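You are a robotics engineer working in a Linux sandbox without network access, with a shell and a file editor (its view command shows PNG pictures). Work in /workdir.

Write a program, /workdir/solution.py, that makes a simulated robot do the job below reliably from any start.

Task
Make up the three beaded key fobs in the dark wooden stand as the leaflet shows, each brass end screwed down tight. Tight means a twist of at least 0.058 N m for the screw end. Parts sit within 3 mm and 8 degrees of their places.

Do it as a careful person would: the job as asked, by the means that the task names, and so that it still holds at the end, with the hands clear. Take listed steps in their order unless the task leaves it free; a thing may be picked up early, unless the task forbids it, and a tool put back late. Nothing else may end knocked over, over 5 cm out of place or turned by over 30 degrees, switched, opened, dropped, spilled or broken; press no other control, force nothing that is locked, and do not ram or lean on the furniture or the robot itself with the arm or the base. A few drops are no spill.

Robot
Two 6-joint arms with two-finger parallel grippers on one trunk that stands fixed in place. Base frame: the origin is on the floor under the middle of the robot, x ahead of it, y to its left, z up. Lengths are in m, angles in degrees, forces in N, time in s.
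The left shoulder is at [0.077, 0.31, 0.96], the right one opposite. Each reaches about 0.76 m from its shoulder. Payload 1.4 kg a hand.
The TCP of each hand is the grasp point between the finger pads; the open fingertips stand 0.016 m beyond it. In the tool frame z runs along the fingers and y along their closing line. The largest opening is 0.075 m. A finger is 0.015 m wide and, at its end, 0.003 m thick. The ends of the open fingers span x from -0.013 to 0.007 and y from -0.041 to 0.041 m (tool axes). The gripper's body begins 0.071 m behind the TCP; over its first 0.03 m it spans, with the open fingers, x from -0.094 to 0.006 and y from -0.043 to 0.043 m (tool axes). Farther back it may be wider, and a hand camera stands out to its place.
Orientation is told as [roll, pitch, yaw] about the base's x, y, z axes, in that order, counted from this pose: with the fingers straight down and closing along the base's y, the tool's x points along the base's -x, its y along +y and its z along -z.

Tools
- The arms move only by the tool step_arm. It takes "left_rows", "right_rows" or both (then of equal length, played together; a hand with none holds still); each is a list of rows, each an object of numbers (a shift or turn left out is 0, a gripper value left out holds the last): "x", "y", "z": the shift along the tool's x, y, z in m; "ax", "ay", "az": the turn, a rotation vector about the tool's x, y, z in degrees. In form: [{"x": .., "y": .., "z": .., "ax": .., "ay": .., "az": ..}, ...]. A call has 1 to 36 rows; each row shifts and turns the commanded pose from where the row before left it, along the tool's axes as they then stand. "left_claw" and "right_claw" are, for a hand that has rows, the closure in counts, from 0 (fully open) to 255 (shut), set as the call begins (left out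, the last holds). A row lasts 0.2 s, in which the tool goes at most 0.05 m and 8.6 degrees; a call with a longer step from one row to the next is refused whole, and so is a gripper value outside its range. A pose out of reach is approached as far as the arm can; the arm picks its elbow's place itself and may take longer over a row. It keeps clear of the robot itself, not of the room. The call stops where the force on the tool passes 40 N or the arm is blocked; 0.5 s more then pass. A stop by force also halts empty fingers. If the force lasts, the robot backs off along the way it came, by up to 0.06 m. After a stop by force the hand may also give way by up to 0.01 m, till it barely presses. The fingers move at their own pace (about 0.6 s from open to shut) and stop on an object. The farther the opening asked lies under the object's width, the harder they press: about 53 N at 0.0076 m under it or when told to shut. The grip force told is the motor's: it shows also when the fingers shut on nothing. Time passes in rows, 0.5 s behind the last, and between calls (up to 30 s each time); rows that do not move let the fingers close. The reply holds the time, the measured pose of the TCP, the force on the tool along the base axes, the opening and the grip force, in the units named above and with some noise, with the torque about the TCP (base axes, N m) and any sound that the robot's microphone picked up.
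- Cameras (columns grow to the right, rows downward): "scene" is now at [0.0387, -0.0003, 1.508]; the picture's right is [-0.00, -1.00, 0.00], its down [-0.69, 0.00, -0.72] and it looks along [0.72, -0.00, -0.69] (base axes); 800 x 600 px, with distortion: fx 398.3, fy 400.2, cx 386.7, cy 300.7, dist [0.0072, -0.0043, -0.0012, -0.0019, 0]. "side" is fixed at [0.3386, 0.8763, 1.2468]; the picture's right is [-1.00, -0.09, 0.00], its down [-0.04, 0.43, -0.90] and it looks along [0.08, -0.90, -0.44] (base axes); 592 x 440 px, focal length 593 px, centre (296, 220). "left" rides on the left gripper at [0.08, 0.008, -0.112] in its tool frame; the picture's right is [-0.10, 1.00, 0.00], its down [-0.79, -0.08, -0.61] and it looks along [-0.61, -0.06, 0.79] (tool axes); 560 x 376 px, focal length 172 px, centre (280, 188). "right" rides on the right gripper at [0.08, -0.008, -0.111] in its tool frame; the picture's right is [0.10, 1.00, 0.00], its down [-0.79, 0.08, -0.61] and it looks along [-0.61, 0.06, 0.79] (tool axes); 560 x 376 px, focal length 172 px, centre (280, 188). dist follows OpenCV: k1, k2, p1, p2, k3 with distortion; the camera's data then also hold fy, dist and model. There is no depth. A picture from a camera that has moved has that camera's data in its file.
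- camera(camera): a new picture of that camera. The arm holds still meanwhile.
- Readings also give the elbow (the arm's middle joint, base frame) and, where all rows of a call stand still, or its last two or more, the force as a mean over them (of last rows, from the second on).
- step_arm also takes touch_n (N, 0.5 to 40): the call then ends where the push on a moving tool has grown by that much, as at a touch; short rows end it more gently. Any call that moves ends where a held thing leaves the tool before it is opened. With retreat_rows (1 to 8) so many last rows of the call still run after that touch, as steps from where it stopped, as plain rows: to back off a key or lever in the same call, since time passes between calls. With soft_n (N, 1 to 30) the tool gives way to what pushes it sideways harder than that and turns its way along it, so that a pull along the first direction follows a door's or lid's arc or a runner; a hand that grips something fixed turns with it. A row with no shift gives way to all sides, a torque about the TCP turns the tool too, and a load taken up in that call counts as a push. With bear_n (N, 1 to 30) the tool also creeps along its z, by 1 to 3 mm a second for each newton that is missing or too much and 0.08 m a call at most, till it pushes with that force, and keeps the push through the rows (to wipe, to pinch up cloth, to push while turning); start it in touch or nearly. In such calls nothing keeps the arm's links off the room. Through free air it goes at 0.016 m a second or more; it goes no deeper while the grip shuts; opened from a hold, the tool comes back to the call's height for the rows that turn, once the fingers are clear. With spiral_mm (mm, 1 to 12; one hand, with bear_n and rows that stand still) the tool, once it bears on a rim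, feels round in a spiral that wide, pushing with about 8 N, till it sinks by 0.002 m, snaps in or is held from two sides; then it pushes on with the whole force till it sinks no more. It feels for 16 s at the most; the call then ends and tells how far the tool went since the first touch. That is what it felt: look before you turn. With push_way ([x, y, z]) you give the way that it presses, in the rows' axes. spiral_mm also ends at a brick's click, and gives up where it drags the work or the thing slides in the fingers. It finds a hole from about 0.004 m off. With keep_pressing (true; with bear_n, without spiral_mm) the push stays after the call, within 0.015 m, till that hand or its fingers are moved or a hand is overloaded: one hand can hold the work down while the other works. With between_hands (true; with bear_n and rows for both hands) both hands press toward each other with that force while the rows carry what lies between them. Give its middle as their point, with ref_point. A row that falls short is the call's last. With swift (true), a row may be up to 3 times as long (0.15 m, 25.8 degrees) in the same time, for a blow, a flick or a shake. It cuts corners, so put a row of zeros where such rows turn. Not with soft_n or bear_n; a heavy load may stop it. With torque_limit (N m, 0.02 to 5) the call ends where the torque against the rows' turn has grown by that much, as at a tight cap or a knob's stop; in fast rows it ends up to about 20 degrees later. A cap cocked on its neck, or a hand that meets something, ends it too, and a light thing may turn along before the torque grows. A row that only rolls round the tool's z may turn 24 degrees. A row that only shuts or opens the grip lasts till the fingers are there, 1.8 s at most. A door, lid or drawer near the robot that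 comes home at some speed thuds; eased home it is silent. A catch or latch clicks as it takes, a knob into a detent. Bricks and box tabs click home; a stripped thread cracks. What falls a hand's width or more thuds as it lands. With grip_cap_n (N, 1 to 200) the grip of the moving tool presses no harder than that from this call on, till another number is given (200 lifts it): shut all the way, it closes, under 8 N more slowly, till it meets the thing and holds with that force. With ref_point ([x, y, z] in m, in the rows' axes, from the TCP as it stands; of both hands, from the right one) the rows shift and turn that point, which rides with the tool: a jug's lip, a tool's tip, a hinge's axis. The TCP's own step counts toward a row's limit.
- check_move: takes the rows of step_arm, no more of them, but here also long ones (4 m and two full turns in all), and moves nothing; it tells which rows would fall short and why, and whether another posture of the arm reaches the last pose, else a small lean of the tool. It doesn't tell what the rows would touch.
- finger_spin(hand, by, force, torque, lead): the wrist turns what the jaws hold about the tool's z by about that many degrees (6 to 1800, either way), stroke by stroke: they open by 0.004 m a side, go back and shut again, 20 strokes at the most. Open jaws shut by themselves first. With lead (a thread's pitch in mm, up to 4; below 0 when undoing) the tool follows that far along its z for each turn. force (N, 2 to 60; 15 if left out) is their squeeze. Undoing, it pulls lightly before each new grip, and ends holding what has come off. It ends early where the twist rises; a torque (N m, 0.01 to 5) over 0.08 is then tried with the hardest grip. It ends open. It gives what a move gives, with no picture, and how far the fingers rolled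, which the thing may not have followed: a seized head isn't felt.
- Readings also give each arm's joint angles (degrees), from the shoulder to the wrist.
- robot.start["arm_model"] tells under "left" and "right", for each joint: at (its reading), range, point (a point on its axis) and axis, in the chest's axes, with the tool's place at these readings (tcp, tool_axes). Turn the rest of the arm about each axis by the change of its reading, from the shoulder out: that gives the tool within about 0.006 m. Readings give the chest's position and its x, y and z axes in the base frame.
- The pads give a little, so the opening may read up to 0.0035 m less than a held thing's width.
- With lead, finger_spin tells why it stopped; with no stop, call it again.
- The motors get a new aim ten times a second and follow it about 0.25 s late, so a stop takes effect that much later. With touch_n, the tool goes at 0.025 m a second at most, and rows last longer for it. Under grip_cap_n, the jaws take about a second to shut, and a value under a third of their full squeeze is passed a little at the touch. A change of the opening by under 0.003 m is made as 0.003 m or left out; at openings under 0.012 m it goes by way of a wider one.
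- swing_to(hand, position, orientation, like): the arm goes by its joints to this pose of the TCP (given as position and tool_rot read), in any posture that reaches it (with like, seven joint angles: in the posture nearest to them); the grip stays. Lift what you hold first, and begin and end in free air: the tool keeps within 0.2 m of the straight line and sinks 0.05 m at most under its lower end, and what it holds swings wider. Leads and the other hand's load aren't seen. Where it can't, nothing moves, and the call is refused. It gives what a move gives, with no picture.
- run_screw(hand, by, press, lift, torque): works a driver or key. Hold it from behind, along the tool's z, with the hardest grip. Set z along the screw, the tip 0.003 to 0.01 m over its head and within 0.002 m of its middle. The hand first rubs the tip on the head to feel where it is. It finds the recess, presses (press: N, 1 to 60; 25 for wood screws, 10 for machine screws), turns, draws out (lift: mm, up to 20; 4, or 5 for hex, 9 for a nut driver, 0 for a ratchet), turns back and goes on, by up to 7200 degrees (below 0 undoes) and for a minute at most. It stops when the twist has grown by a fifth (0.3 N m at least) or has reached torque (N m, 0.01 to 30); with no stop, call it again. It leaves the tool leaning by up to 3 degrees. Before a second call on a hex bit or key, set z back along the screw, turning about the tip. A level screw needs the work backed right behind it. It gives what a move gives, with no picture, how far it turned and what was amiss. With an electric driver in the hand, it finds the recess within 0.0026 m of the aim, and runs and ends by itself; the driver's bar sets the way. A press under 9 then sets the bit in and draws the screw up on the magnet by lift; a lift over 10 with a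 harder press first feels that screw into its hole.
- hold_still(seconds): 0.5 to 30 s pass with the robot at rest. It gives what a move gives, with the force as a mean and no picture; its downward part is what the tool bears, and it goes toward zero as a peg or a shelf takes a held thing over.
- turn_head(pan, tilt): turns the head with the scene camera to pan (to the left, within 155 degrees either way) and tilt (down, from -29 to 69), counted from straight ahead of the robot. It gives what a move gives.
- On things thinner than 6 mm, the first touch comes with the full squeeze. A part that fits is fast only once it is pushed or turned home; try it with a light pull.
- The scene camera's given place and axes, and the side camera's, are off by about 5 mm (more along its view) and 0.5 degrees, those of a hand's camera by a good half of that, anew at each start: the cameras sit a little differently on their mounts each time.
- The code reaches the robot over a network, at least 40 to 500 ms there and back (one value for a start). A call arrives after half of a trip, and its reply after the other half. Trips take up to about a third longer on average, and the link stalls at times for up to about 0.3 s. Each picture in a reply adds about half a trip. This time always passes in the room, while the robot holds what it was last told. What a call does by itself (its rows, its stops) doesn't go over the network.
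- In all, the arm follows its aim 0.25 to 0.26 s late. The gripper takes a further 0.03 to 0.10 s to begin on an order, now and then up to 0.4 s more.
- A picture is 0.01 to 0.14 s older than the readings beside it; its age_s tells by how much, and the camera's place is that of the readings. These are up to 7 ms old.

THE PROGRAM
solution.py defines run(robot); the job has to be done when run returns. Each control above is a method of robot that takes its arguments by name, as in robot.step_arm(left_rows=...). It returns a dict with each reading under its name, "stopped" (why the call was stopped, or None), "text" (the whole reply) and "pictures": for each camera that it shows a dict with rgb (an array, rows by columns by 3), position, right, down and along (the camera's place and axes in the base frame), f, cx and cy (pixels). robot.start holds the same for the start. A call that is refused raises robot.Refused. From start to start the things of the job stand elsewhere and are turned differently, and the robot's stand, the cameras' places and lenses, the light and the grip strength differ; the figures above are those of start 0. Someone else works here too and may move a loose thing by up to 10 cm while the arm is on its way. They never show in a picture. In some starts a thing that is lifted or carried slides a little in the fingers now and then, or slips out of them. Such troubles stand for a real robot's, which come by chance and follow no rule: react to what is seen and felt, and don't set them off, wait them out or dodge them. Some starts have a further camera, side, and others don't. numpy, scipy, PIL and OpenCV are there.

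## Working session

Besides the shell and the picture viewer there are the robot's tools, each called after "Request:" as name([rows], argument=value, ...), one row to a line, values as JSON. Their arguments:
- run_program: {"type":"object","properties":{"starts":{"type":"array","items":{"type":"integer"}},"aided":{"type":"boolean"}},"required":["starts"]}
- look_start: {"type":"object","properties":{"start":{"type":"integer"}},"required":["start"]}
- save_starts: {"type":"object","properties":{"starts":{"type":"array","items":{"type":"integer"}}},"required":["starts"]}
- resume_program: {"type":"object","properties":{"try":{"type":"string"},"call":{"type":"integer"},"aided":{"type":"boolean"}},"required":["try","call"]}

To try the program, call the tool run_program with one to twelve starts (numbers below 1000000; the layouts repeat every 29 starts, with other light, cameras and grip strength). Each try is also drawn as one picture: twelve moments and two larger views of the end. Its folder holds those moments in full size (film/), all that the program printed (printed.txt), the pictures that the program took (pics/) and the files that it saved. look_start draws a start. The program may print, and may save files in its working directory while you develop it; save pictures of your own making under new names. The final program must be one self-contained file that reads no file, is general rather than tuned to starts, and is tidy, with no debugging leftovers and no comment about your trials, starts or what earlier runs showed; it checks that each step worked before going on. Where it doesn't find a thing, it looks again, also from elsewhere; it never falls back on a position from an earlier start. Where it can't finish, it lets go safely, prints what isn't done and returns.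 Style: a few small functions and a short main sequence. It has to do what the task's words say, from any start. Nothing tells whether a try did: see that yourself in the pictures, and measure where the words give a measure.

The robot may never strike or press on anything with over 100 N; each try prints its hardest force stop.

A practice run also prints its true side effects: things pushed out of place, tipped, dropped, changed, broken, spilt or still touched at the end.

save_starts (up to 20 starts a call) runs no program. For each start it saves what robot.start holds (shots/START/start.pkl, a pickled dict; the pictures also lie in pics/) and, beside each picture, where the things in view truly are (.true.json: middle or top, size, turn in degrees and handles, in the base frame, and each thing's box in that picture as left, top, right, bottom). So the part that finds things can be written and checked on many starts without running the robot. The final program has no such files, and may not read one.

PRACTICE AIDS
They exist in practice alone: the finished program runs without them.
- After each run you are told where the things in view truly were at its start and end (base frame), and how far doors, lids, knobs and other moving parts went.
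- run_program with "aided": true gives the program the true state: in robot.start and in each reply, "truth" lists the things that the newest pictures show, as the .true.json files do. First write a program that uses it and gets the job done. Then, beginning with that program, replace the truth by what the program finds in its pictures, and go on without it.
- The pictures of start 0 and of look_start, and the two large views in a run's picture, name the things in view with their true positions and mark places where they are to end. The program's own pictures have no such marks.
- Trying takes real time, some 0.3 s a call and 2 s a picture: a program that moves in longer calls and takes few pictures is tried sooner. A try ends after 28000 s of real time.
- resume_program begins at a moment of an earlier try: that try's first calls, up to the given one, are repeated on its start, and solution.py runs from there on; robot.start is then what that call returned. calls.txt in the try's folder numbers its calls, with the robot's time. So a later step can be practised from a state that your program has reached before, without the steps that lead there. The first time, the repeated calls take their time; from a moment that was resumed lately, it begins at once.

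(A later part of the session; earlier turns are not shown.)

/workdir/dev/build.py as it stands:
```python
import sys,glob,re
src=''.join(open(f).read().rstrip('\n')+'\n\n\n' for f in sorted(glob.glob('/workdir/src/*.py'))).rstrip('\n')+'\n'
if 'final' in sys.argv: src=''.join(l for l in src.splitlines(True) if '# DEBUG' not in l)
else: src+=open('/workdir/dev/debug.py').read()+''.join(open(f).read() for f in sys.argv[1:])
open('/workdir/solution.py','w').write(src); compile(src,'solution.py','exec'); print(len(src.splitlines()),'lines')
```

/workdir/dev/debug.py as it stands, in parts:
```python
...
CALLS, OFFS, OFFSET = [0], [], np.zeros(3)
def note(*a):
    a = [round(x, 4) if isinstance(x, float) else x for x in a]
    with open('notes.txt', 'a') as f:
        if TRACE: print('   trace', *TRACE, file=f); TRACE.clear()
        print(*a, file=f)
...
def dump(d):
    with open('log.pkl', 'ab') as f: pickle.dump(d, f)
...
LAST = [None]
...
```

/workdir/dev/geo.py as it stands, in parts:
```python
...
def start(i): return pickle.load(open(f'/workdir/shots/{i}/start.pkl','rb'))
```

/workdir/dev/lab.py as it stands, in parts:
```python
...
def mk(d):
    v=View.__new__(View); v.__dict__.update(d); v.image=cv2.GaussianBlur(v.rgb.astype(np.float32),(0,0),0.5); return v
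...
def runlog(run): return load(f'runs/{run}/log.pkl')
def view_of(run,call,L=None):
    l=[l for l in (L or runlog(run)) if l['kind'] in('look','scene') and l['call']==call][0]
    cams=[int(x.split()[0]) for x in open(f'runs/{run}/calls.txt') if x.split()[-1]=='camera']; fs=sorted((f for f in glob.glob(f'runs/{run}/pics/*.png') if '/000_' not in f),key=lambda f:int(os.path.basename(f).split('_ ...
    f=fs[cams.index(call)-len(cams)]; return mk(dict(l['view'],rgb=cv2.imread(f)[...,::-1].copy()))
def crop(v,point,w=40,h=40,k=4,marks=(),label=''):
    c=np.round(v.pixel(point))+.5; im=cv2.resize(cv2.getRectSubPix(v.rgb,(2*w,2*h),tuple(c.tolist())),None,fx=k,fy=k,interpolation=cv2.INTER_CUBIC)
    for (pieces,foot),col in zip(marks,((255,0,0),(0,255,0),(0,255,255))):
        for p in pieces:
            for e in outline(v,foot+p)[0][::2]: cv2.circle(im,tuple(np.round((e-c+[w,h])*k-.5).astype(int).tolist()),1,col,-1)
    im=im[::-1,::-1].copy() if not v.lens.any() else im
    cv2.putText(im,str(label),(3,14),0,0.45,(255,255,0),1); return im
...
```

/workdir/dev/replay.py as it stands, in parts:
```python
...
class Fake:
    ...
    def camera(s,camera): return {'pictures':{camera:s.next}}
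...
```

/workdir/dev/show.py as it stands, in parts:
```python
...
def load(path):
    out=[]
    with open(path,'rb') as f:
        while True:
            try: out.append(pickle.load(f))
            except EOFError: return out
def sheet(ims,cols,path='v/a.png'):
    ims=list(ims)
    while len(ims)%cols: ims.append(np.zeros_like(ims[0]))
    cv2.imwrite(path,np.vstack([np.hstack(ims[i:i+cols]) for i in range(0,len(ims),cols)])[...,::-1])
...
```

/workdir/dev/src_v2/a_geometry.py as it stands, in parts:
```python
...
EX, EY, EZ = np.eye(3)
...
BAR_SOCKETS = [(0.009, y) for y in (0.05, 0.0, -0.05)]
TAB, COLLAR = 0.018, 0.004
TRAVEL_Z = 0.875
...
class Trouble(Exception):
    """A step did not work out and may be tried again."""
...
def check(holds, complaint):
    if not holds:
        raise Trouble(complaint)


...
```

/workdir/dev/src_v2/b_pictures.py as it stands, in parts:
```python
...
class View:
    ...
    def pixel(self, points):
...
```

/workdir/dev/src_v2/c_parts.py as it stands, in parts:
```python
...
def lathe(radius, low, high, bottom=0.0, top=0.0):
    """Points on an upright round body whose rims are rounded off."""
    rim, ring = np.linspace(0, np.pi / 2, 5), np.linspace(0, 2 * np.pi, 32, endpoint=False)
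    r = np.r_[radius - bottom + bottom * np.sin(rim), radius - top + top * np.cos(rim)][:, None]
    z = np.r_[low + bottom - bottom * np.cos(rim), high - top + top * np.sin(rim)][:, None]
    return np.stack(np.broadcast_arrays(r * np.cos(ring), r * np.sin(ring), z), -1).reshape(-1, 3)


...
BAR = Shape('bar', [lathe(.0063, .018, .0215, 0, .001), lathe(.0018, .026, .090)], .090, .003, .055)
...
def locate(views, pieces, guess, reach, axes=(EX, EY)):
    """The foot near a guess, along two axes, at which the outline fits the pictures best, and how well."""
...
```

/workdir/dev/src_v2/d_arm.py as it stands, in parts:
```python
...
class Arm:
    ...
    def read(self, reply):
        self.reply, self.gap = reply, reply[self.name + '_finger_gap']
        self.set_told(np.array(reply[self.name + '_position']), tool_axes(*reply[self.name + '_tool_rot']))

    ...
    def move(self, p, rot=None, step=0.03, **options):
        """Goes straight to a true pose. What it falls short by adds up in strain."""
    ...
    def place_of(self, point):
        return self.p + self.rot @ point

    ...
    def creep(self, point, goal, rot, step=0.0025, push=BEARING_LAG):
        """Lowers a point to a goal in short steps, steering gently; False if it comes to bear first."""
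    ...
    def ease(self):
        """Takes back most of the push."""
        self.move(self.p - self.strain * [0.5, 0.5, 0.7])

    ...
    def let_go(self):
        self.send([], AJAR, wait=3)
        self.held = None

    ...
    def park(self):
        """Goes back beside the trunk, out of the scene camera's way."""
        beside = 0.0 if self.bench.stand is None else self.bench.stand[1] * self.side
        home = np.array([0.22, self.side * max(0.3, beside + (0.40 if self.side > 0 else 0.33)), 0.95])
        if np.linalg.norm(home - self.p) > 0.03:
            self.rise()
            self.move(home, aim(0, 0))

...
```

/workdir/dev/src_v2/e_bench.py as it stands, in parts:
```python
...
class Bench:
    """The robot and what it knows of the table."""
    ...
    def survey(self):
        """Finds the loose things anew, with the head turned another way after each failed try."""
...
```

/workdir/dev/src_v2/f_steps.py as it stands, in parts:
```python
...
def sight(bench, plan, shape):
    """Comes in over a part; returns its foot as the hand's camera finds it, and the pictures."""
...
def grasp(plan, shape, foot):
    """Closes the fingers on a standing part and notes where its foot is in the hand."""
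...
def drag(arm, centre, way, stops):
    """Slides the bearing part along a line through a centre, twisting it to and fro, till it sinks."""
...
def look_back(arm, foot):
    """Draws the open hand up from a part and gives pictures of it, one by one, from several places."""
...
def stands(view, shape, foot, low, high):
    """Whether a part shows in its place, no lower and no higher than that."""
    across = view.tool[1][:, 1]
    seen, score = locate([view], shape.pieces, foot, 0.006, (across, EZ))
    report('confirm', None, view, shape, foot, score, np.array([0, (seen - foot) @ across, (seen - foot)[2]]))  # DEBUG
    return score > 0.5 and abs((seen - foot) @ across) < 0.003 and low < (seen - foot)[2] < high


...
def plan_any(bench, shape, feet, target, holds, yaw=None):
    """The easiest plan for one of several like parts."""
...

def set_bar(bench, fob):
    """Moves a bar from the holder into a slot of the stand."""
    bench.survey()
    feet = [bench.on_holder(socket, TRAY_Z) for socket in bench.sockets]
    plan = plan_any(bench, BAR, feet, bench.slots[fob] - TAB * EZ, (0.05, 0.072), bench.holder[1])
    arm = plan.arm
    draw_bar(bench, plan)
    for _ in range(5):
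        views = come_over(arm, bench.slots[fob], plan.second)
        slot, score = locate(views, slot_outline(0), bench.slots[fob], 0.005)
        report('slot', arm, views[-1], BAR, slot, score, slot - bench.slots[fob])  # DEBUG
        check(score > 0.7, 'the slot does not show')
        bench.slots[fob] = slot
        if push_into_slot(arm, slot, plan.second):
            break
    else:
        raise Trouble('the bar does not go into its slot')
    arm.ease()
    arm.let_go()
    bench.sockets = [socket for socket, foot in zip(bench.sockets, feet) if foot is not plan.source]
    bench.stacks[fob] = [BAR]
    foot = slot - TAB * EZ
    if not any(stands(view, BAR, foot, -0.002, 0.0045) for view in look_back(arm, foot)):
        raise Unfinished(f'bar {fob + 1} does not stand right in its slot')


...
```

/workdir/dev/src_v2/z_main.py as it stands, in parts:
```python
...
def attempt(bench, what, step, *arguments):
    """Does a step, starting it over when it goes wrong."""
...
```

View /workdir/v/b.png

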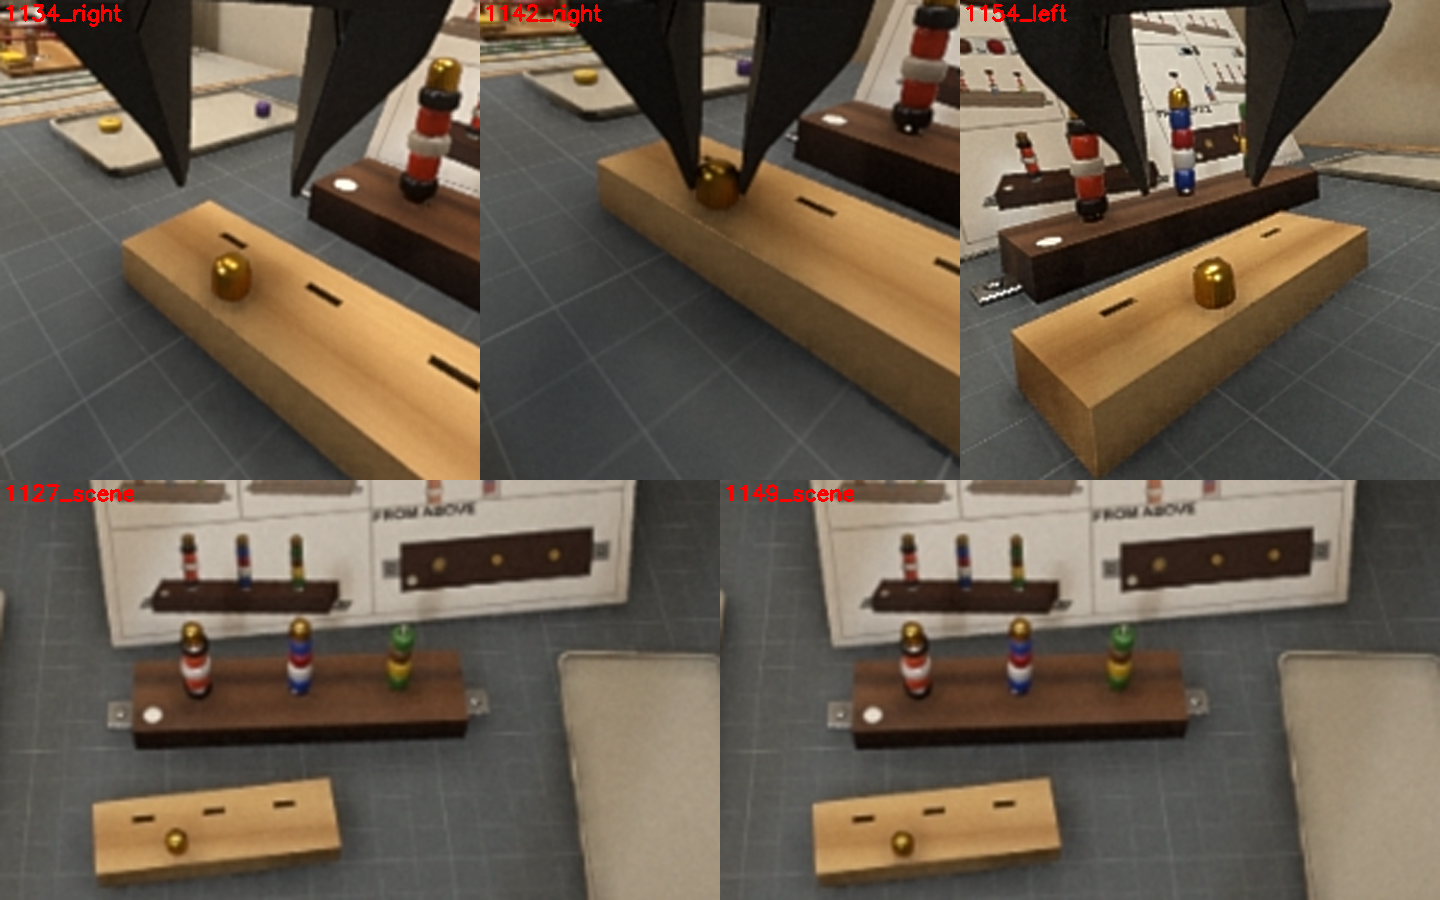

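View /workdir/v/a.png

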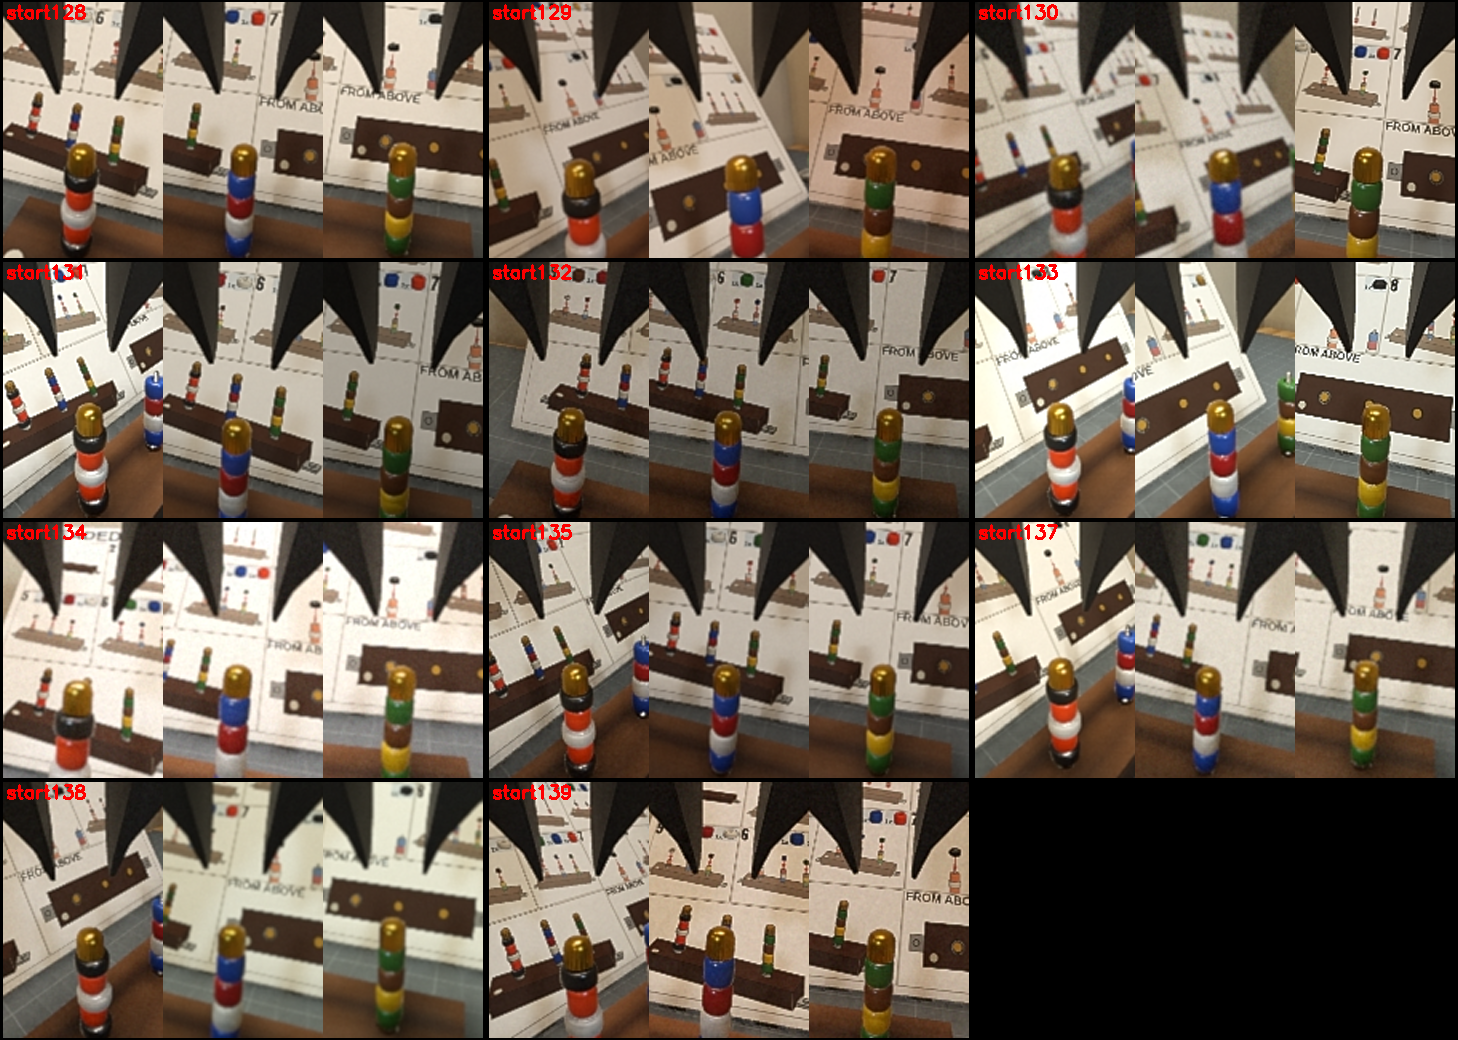

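```bash
cd /workdir && cat dev/lab.py | head -60; cat dev/show.py | head -30; sed -n 175,200p src/f_steps.py; grep -n "truth bead.*-7\. \]\|truth bead.*-6\.[0-9]\]" runs/*/notes.txt | grep confirm | grep " bar "
```

```text
import sys,pickle,time,os; sys.path.insert(0,'dev')
from show import load, sheet
import glob
for f in sorted(glob.glob('src/[a-y]_*.py')): exec(compile(open(f).read(),f,'exec'))
np.set_printoptions(precision=4, suppress=True, linewidth=200)
def record(*a): pass
def note(*a): print(*a)
def mk(d):
    v=View.__new__(View); v.__dict__.update(d); v.image=cv2.GaussianBlur(v.rgb.astype(np.float32),(0,0),0.5); return v
def data(): return pickle.load(open('v/data.pkl','rb'))
def top(v,z,c,half,step,gain=1.0):
    log,P=v.from_above(z,c,half,step); im=(np.exp(log)-8).clip(0,255)
    return (255*(im/255)**(1/gain)).astype(np.uint8)[::-1,::-1].copy()
def runlog(run): return load(f'runs/{run}/log.pkl')
def view_of(run,call,L=None):
    l=[l for l in (L or runlog(run)) if l['kind'] in('look','scene') and l['call']==call][0]
    cams=[int(x.split()[0]) for x in open(f'runs/{run}/calls.txt') if x.split()[-1]=='camera']; fs=sorted((f for f in glob.glob(f'runs/{run}/pics/*.png') if '/000_' not in f),key=lambda f:int(os.path.basename(f).split('_')[0]))
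    f=fs[cams.index(call)-len(cams)]; return mk(dict(l['view'],rgb=cv2.imread(f)[...,::-1].copy()))
def crop(v,point,w=40,h=40,k=4,marks=(),label=''):
    c=np.round(v.pixel(point))+.5; im=cv2.resize(cv2.getRectSubPix(v.rgb,(2*w,2*h),tuple(c.tolist())),None,fx=k,fy=k,interpolation=cv2.INTER_CUBIC)
    for (pieces,foot),col in zip(marks,((255,0,0),(0,255,0),(0,255,255))):
        for p in pieces:
            for e in outline(v,foot+p)[0][::2]: cv2.circle(im,tuple(np.round((e-c+[w,h])*k-.5).astype(int).tolist()),1,col,-1)
    im=im[::-1,::-1].copy() if not v.lens.any() else im
    cv2.putText(im,str(label),(3,14),0,0.45,(255,255,0),1); return im
SH={s.name:s for s in (BAR,BARREL,DISC,END)}
def rep_crop(run,r,L,**k):
    v=view_of(run,r['call'],L); sh=SH[r['shape']]; pieces=slot_outline(0) if r['what'] in('socket','slot') else sh.pieces
    foot=r['foot']-(BAR.height*EZ if r['what']=='rod' else 0)
    return crop(v,foot+(0.03 if sh is BAR and r['what']!='rod' else 0.075 if sh is BAR else 0.007)*EZ,marks=[(pieces,foot)],label='%s %d %s'%(run.split('t')[-1],r['call'],r['what']),**k)

def restore(st):
    b=Bench.__new__(Bench); b.__dict__.update(st['bench']); b.beads=[]; b.stacks=[[SH[n] for n in s] for s in st['stacks']]; b.arms=[]
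    for d in st['arms']:
        a=Arm.__new__(Arm); a.__dict__.update(d); a.bench=b; b.arms.append(a)
    return b
import sys,pickle,cv2,numpy as np
def load(path):
    out=[]
    with open(path,'rb') as f:
        while True:
            try: out.append(pickle.load(f))
            except EOFError: return out
def sheet(ims,cols,path='v/a.png'):
    ims=list(ims)
    while len(ims)%cols: ims.append(np.zeros_like(ims[0]))
    cv2.imwrite(path,np.vstack([np.hstack(ims[i:i+cols]) for i in range(0,len(ims),cols)])[...,::-1])
def crop(l,w=70,h=55,k=4,c=None,label=''):
    c=(280,165) if c is None else c
    im=cv2.getRectSubPix(l['view']['rgb'],(2*w,2*h),(float(round(c[0]))+.5,float(round(c[1]))+.5))[::-1,::-1]
    im=cv2.resize(im,None,fx=k,fy=k,interpolation=cv2.INTER_CUBIC)
    cv2.putText(im,label+' '+l['name'][0]+' '+l['tag'],(3,14),0,0.5,(255,255,0),1); return im
if __name__=='__main__':
    L=load(sys.argv[1]+'/log.pkl'); idx=eval(sys.argv[2]); w,h,k,cols=eval(sys.argv[3]) if len(sys.argv)>3 else (70,55,3,4)
    sheet([crop(L[i],w,h,k,label=str(i%len(L))) for i in idx if i<len(L)],cols)
    for _ in range(5):
        views = come_over(arm, bench.slots[fob], plan.second)
        slot, score = locate(views, slot_outline(0), bench.slots[fob], 0.005)
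        report('slot', arm, views[-1], BAR, slot, score, slot - bench.slots[fob])  # DEBUG
        check(score > 0.7, 'the slot does not show')
        bench.slots[fob] = slot
        if push_into_slot(arm, slot, plan.second):
            break
    else:
        raise Trouble('the bar does not go into its slot')
    arm.ease()
    arm.let_go()
    bench.sockets = [socket for socket, foot in zip(bench.sockets, feet) if foot is not plan.source]
    bench.stacks[fob] = [BAR]
    foot = slot - TAB * EZ
    if not any(stands(view, BAR, foot, -0.002, 0.0045) for view in look_back(arm, foot)):
        raise Unfinished(f'bar {fob + 1} does not stand right in its slot')


# ---------------------------------------------------------------- beads

def plan_bead(bench, colour, shape, seat, left_at):
    """A plan for the likeliest such bead, and the spot to leave it on if the other arm has to go on with it."""
    def doubt(bead):
        handed_over = left_at is not None and np.linalg.norm(bead.foot - left_at) < 0.015
        faint, unlike = max((1.7 if colour == 'white' else 2.6) - bead.strength, 0), colour_name(bead.colour) != colour
runs/024_start34/notes.txt:51:  confirm #196 bar score 0.68 [0.  0.5 4.4] truth bead [-0.5 -0.8 -7. ] tilt 0
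runs/030_start62/notes.txt:53:  confirm #193 bar score 0.65 [0.  0.9 3. ] truth bead [ 0.4 -0.5 -7. ] tilt 0
```

```bash
cd /workdir && export OMP_NUM_THREADS=1 && cat > dev/e12.py <<'EOF'
exec(open('dev/lab.py').read())
D=[]
for d in sorted(glob.glob('runs/0[23]*/log.pkl')):
    run=d.split('/')[1]
    if int(run[:3])<22: continue
    try: L=runlog(run)
    except Exception as e: print(run,e); continue
    for r in L:
        if r.get('kind')=='report' and r['what']=='confirm' and r['shape']=='bar':
            try: v=view_of(run,r['call'],L)
            except Exception as e: continue
            high=(run,r['call']) in (('024_start34',196),('030_start62',193))
            c=np.round(v.pixel(r['foot']+0.03*EZ))
            dd={k:x for k,x in v.__dict__.items() if k not in('image','truth')}
            D.append((run,r['call'],high,r['foot'],dd))
print(len(D)); pickle.dump(D,open('v/bars.pkl','wb'))
ims=[crop(mk(x[4]),x[3]+0.028*EZ,w=20,h=28,k=6,marks=[(BAR.pieces[:1],x[3])],label=x[0][4:]+' '+str(x[2])) for x in [x for x in D if x[2]]+D[::max(1,len(D)//16)][:16]]
sheet(ims,6)
EOF
python3 dev/e12.py
```

```text
243
```

View /workdir/v/a.png

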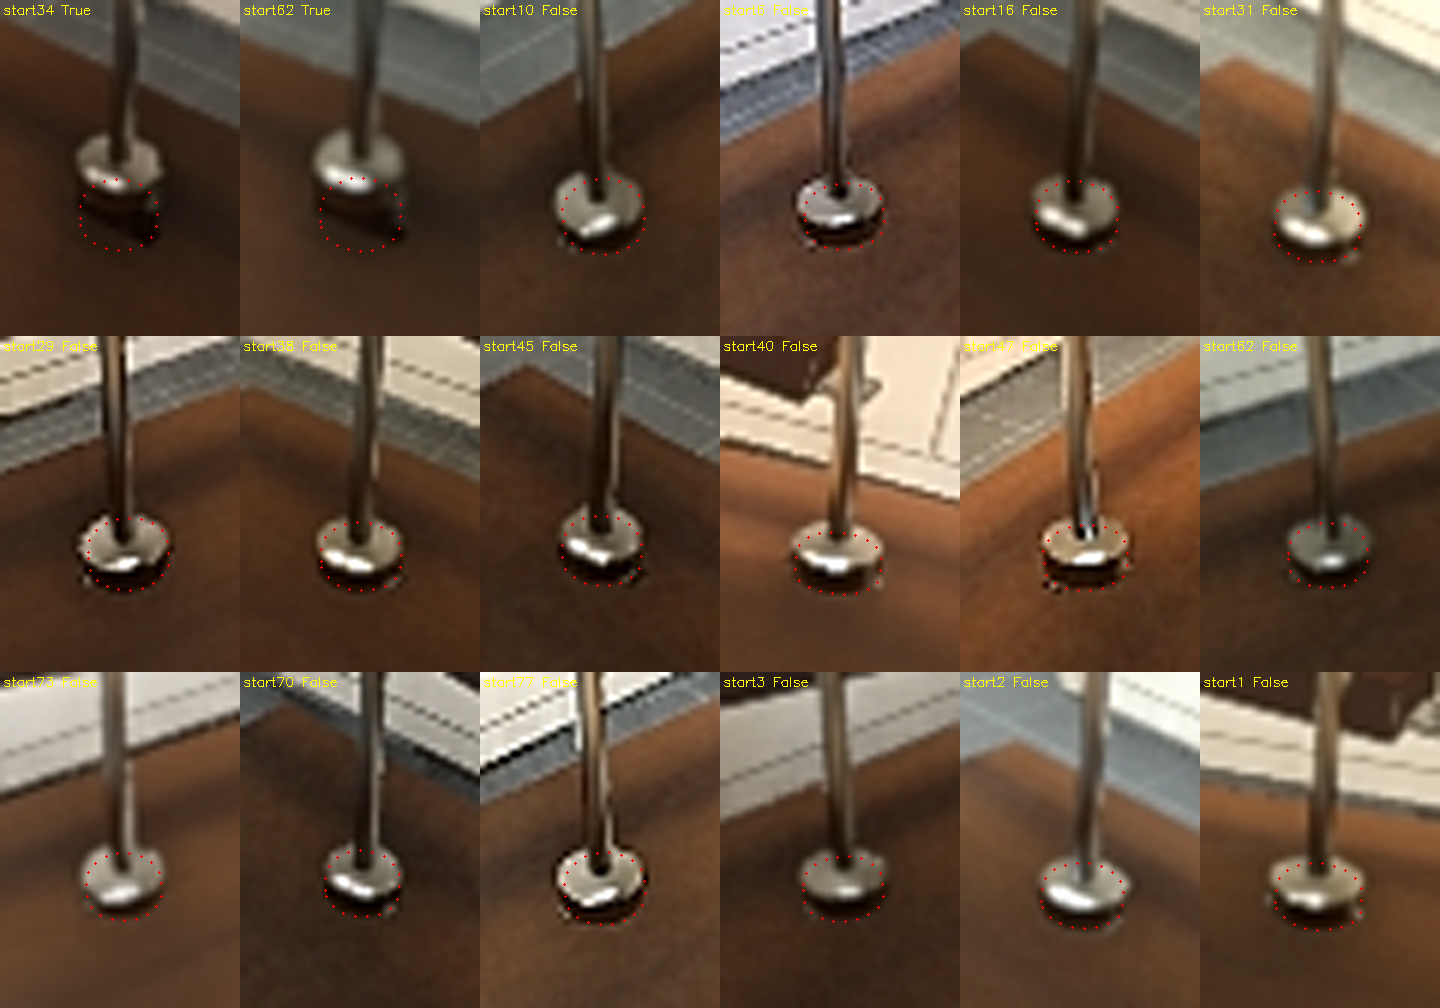

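```bash
cd /workdir && export OMP_NUM_THREADS=1 && cat > dev/e13.py <<'EOF'
exec(open('dev/lab.py').read())
D=pickle.load(open('v/bars.pkl','rb')); V=[mk(x[4]) for x in D]; high=np.array([x[2] for x in D])
for name,pieces in (('bar',BAR.pieces),('collar',BAR.pieces[:1]),('face',[lathe(.0063,.0205,.022)]),('face+rod',[lathe(.0063,.0205,.022),BAR.pieces[1]])):
    R=[]
    for x,v in zip(D,V):
        across=v.tool[1][:,1]; seen,score=locate([v],pieces,x[3]+0.004*EZ,0.007,(across,EZ))
        R.append(((seen-x[3])@across*1000,(seen-x[3])[2]*1000,score))
    R=np.array(R); print(name,'\n seated pct',np.percentile(R[~high],[0,1,50,99,100],axis=0).round(2).T.tolist(),'\n high',R[high].round(2).tolist())
    print('  ',[(D[i][0],D[i][1],R[i].round(1).tolist()) for i in np.nonzero(~high&((R[:,1]>3.8)|(R[:,1]<-2)))[0]])
EOF
python3 dev/e13.py
```

```text
bar 
 seated pct [[-0.91, -0.9, 0.1, 0.97, 1.2], [0.1, 0.24, 2.0, 3.46, 3.8], [0.64, 0.67, 0.75, 0.81, 0.82]] 
 high [[0.5, 10.4, 0.76], [0.89, 9.6, 0.71]]
   [('037_start5', 370, [0.3, 3.8, 0.8])]
collar 
 seated pct [[-0.9, -0.79, 0.2, 1.11, 1.2], [0.2, 0.4, 2.5, 3.36, 3.9], [0.71, 0.73, 0.83, 0.86, 0.86]] 
 high [[0.6, 10.5, 0.83], [1.09, 9.9, 0.79]]
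   [('030_start46', 177, [-0.1, 3.8, 0.9]), ('037_start5', 370, [0.3, 3.9, 0.8])]
face 
 seated pct [[-0.89, -0.7, 0.1, 1.06, 1.1], [-2.9, -0.3, 0.7, 1.76, 2.6], [0.77, 0.78, 0.84, 0.86, 0.86]] 
 high [[0.7, 8.1, 0.85], [0.89, 8.2, 0.81]]
   [('024_start40', 201, [0.7, -2.9, 0.8])]
face+rod 
 seated pct [[-0.9, -0.9, 0.1, 1.0, 1.2], [-2.9, -0.46, 0.7, 1.66, 1.8], [0.64, 0.7, 0.78, 0.83, 0.84]] 
 high [[0.5, 8.0, 0.78], [0.89, 8.3, 0.74]]
   [('024_start40', 201, [0.5, -2.9, 0.8])]
```

```bash
cd /workdir && python3 - <<'EOF'
p='src/f_steps.py'; s=open(p).read()
s=s.replace('''def set_bar(bench, fob):
    """Moves a bar from the holder into a slot of the stand."""
    bench.survey()
''','''def bring_bar(bench, fob):
    """Moves a bar from the holder into a slot of the stand; returns the arm that holds it."""
    bench.survey()
''')
old=s[s.index("    arm.ease()\n    arm.let_go()\n    bench.sockets"):s.index("# ---------------------------------------------------------------- beads")]
new='''    bench.sockets = [socket for socket, foot in zip(bench.sockets, feet) if foot is not plan.source]
    bench.stacks[fob] = [BAR]
    return arm


def work_down(bench, fob):
    """Takes a bar that has caught in its slot again and slides it along under a light push; returns the arm."""
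    slot = bench.slots[fob]
    plan = plan_any(bench, BAR, [slot - TAB_STEP * EZ], slot - TAB * EZ, [BAR.hold])
    arm = plan.arm
    grasp(plan, BAR, sight(bench, plan, BAR)[0])
    arm.strain = np.zeros(3)
    if not arm.creep(arm.held, slot - (TAB - 0.002) * EZ, plan.first, step=0.002, push=0.008):
        drag(arm, slot, EY, (0.003, -0.003, 0.004, -0.004))
    note('worked to', (slot[2] - arm.place_of(arm.held)[2]) * 1000)  # DEBUG
    return arm


def set_bar(bench, fob):
    """Stands a bar in its slot, all the way down."""
    arm = work_down(bench, fob) if bench.stacks[fob] else bring_bar(bench, fob)
    arm.ease()
    arm.let_go()
    foot = bench.slots[fob] - TAB * EZ
    check(any(stands(view, BAR, foot + 0.004 * EZ, -0.006, 0.002) for view in look_back(arm, foot)),
          'the bar is not down in its slot')


'''
s=s.replace(old,new); open(p,'w').write(s)
p='src/a_geometry.py'; s=open(p).read()
s=s.replace("TAB, COLLAR = 0.018, 0.004","TAB, TAB_STEP, COLLAR = 0.018, 0.011, 0.004"); open(p,'w').write(s)
EOF
grep -n "TAB_STEP" src/*; cat src/z_main.py | sed -n 18,40p
cat > dev/x_stuck.py <<'EOF'

def _run(robot):
    bench = Bench(robot)
    for arm in bench.arms:
        if arm.p[2] < 0.9: arm.move(arm.p + (0.92 - arm.p[2]) * EZ, step=0.012)
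    attempt(bench, 'finding the stand', Bench.settle_in)
    bench.survey()
    bars = [t for t in LAST[0]['truth'] if t['name'] == 'bead bar']
    note('bars', [(t['centre'], t['foot_top_z']) for t in bars])
    for t in bars:
        if t['centre'][2] > 0.791:
            fob = int(np.argmin([np.linalg.norm(s[:2] - t['centre'][:2]) for s in bench.slots]))
            bench.stacks[fob] = [BAR]
            if t['centre'][2] > 0.797: stuck = fob
    bench.slots[stuck][:2] = OFFSET[:2] + [t for t in bars if t['centre'][2] > 0.797][0]['centre'][:2]
    attempt(bench, 'stuck bar', set_bar, stuck)
    for arm in bench.arms: arm.park()
    bench.survey()
    print('bars', [t['centre'] for t in LAST[0]['truth'] if t['name'] == 'bead bar'])
EOF
python3 dev/build.py dev/x_stuck.py; sed -n 194,200p runs/024_start34/calls.txt; sed -n 191,197p runs/030_start62/calls.txt
```

```text
src/a_geometry.py:33:TAB, TAB_STEP, COLLAR = 0.018, 0.011, 0.004
src/f_steps.py:193:    plan = plan_any(bench, BAR, [slot - TAB_STEP * EZ], slot - TAB * EZ, [BAR.hold])
    except Trouble as trouble:
        print(f'The {arm.name} arm is not parked: {trouble}')


def attempt(bench, what, step, *arguments):
    """Does a step, starting it over when it goes wrong."""
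    bench.tried = []
    for failures in range(9):
        bench.failures = failures
        note('=====', what, 't', bench.arms[0].reply['time_s'], bench.arms[1].reply['time_s'])  # DEBUG
        store(bench, what)  # DEBUG
        try:
            return step(bench, *arguments)
        except (Trouble, ValueError) as trouble:
            print(f'{what}: {trouble}')
            note('TROUBLE', what, trouble)  # DEBUG
            for arm in bench.arms:
                free_hand(arm)
    raise Unfinished(f'{what} keeps going wrong')


def leaflet():
    """The steps in their order, each with its name, its function and that one's arguments."""
1424 lines
194 242.6 s camera
195 243.0 s camera
196 243.5 s camera
197 245.6 s step_arm
198 249.3 s step_arm
199 250.7 s turn_head
200 251.0 s camera
191 254.3 s step_arm
192 254.6 s camera
193 255.2 s camera
194 257.4 s step_arm
195 261.6 s step_arm
196 262.9 s turn_head
197 263.3 s camera
```

```bash
cd /workdir && python3 - <<'EOF'
p='src/f_steps.py'; s=open(p).read()
s=s.replace('''    """Moves a bar from the holder into a slot of the stand; returns the arm that holds it."""''','''    """Moves a bar from the holder into a slot of the stand; returns the arm."""''')
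s=s.replace('''        raise Trouble('the bar does not go into its slot')
    bench.sockets''','''        raise Trouble('the bar does not go into its slot')
    arm.ease()
    arm.let_go()
    bench.sockets''')
s=s.replace('''  # DEBUG
    return arm


def set_bar''','''  # DEBUG
    arm.ease()
    arm.let_go()
    return arm


def set_bar''')
s=s.replace('''else bring_bar(bench, fob)
    arm.ease()
    arm.let_go()
''','''else bring_bar(bench, fob)
''')
open(p,'w').write(s)
p='dev/x_stuck.py'; s=open(p).read()
s=s.replace("    bench = Bench(robot)\n","""    start = dict(robot.hold_still(seconds=0.5)); start['pictures'] = {n: robot.camera(camera=n)['pictures'][n] for n in ('left', 'right')}
    robot.start = start
    bench = Bench(robot)
""")
open(p,'w').write(s)
EOF
sed -n 165,218p src/f_steps.py; python3 dev/build.py dev/x_stuck.py
```

```text
    return plan


def bring_bar(bench, fob):
    """Moves a bar from the holder into a slot of the stand; returns the arm."""
    bench.survey()
    feet = [bench.on_holder(socket, TRAY_Z) for socket in bench.sockets]
    plan = plan_any(bench, BAR, feet, bench.slots[fob] - TAB * EZ, (0.05, 0.072), bench.holder[1])
    arm = plan.arm
    draw_bar(bench, plan)
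    for _ in range(5):
        views = come_over(arm, bench.slots[fob], plan.second)
        slot, score = locate(views, slot_outline(0), bench.slots[fob], 0.005)
        report('slot', arm, views[-1], BAR, slot, score, slot - bench.slots[fob])  # DEBUG
        check(score > 0.7, 'the slot does not show')
        bench.slots[fob] = slot
        if push_into_slot(arm, slot, plan.second):
            break
    else:
        raise Trouble('the bar does not go into its slot')
    arm.ease()
    arm.let_go()
    bench.sockets = [socket for socket, foot in zip(bench.sockets, feet) if foot is not plan.source]
    bench.stacks[fob] = [BAR]
    return arm


def work_down(bench, fob):
    """Takes a bar that has caught in its slot again and slides it along under a light push; returns the arm."""
    slot = bench.slots[fob]
    plan = plan_any(bench, BAR, [slot - TAB_STEP * EZ], slot - TAB * EZ, [BAR.hold])
    arm = plan.arm
    grasp(plan, BAR, sight(bench, plan, BAR)[0])
    arm.strain = np.zeros(3)
    if not arm.creep(arm.held, slot - (TAB - 0.002) * EZ, plan.first, step=0.002, push=0.008):
        drag(arm, slot, EY, (0.003, -0.003, 0.004, -0.004))
    note('worked to', (slot[2] - arm.place_of(arm.held)[2]) * 1000)  # DEBUG
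    arm.ease()
    arm.let_go()
    return arm


def set_bar(bench, fob):
    """Stands a bar in its slot, all the way down."""
    arm = work_down(bench, fob) if bench.stacks[fob] else bring_bar(bench, fob)
    foot = bench.slots[fob] - TAB * EZ
    check(any(stands(view, BAR, foot + 0.004 * EZ, -0.006, 0.002) for view in look_back(arm, foot)),
          'the bar is not down in its slot')


# ---------------------------------------------------------------- beads

def plan_bead(bench, colour, shape, seat, left_at):
    """A plan for the likeliest such bead, and the spot to leave it on if the other arm has to go on with it."""
1428 lines
```

Request:
resume_program(try="runs/040_start136", call=106, aided=true)

```text
start 136: the program ran to its end; ended at 453 s after 369 calls; force stops 0; side effects: none; picture: runs/041_start136/film.png
truly, at the start (base frame, m): bead bar middle [0.388, -0.003, 0.789], turned -104.0 degrees; bead bar middle [0.376, -0.051, 0.789], turned -104.0 degrees; bead bar middle [0.364, -0.1, 0.789], turned -104.0 degrees; black disc bead middle [0.504, 0.296, 0.749], turned 95.0 degrees; orange barrel bead middle [0.339, -0.208, 0.751], turned 75.0 degrees; white disc bead middle [0.378, -0.266, 0.749], turned 75.0 degrees; orange barrel bead middle [0.328, -0.257, 0.751], turned 75.0 degrees; black disc bead middle [0.457, 0.289, 0.749], turned 95.0 degrees; blue barrel bead middle [0.384, -0.223, 0.751], turned 75.0 degrees; white barrel bead middle [0.508, 0.245, 0.751], turned 95.0 degrees; red barrel bead middle [0.461, 0.243, 0.751], turned 95.0 degrees; blue barrel bead middle [0.483, -0.243, 0.751], turned 75.0 degrees; green barrel bead middle [0.41, 0.235, 0.751], turned 95.0 degrees; yellow barrel bead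 middle [0.466, -0.292, 0.751], turned 75.0 degrees; brown barrel bead middle [0.555, 0.303, 0.751], turned 95.0 degrees; green barrel bead middle [0.431, -0.231, 0.751], turned 75.0 degrees
truly, at the end (base frame, m): bead bar middle [0.5, 0.085, 0.793], turned -92.0 degrees; bead bar middle [0.375, -0.051, 0.789], turned -103.0 degrees; bead bar middle [0.363, -0.1, 0.789], turned -103.0 degrees; black disc bead middle [0.504, 0.296, 0.749], turned 95.0 degrees; orange barrel bead middle [0.339, -0.208, 0.751], turned 75.0 degrees; white disc bead middle [0.378, -0.266, 0.749], turned 75.0 degrees; orange barrel bead middle [0.328, -0.257, 0.751], turned 75.0 degrees; black disc bead middle [0.457, 0.289, 0.749], turned 95.0 degrees; blue barrel bead middle [0.384, -0.223, 0.751], turned 75.0 degrees; white barrel bead middle [0.508, 0.245, 0.751], turned 95.0 degrees; red barrel bead middle [0.461, 0.243, 0.751], turned 95.0 degrees; blue barrel bead middle [0.483, -0.243, 0.751], turned 75.0 degrees; green barrel bead middle [0.41, 0.235, 0.751], turned 95.0 degrees; yellow barrel bead middle [0.466, -0.292, 0.751], turned 75.0 degrees; brown barrel bead middle [0.555, 0.303, 0.751], turned 95.0 degrees; green barrel bead middle [0.431, -0.231, 0.751], turned 75.0 degrees
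stuck bar: the bar is not down in its slot
stuck bar: the bar is not down in its slot
bars [[0.5, 0.085, 0.793], [0.375, -0.051, 0.789], [0.363, -0.1, 0.789]]
```

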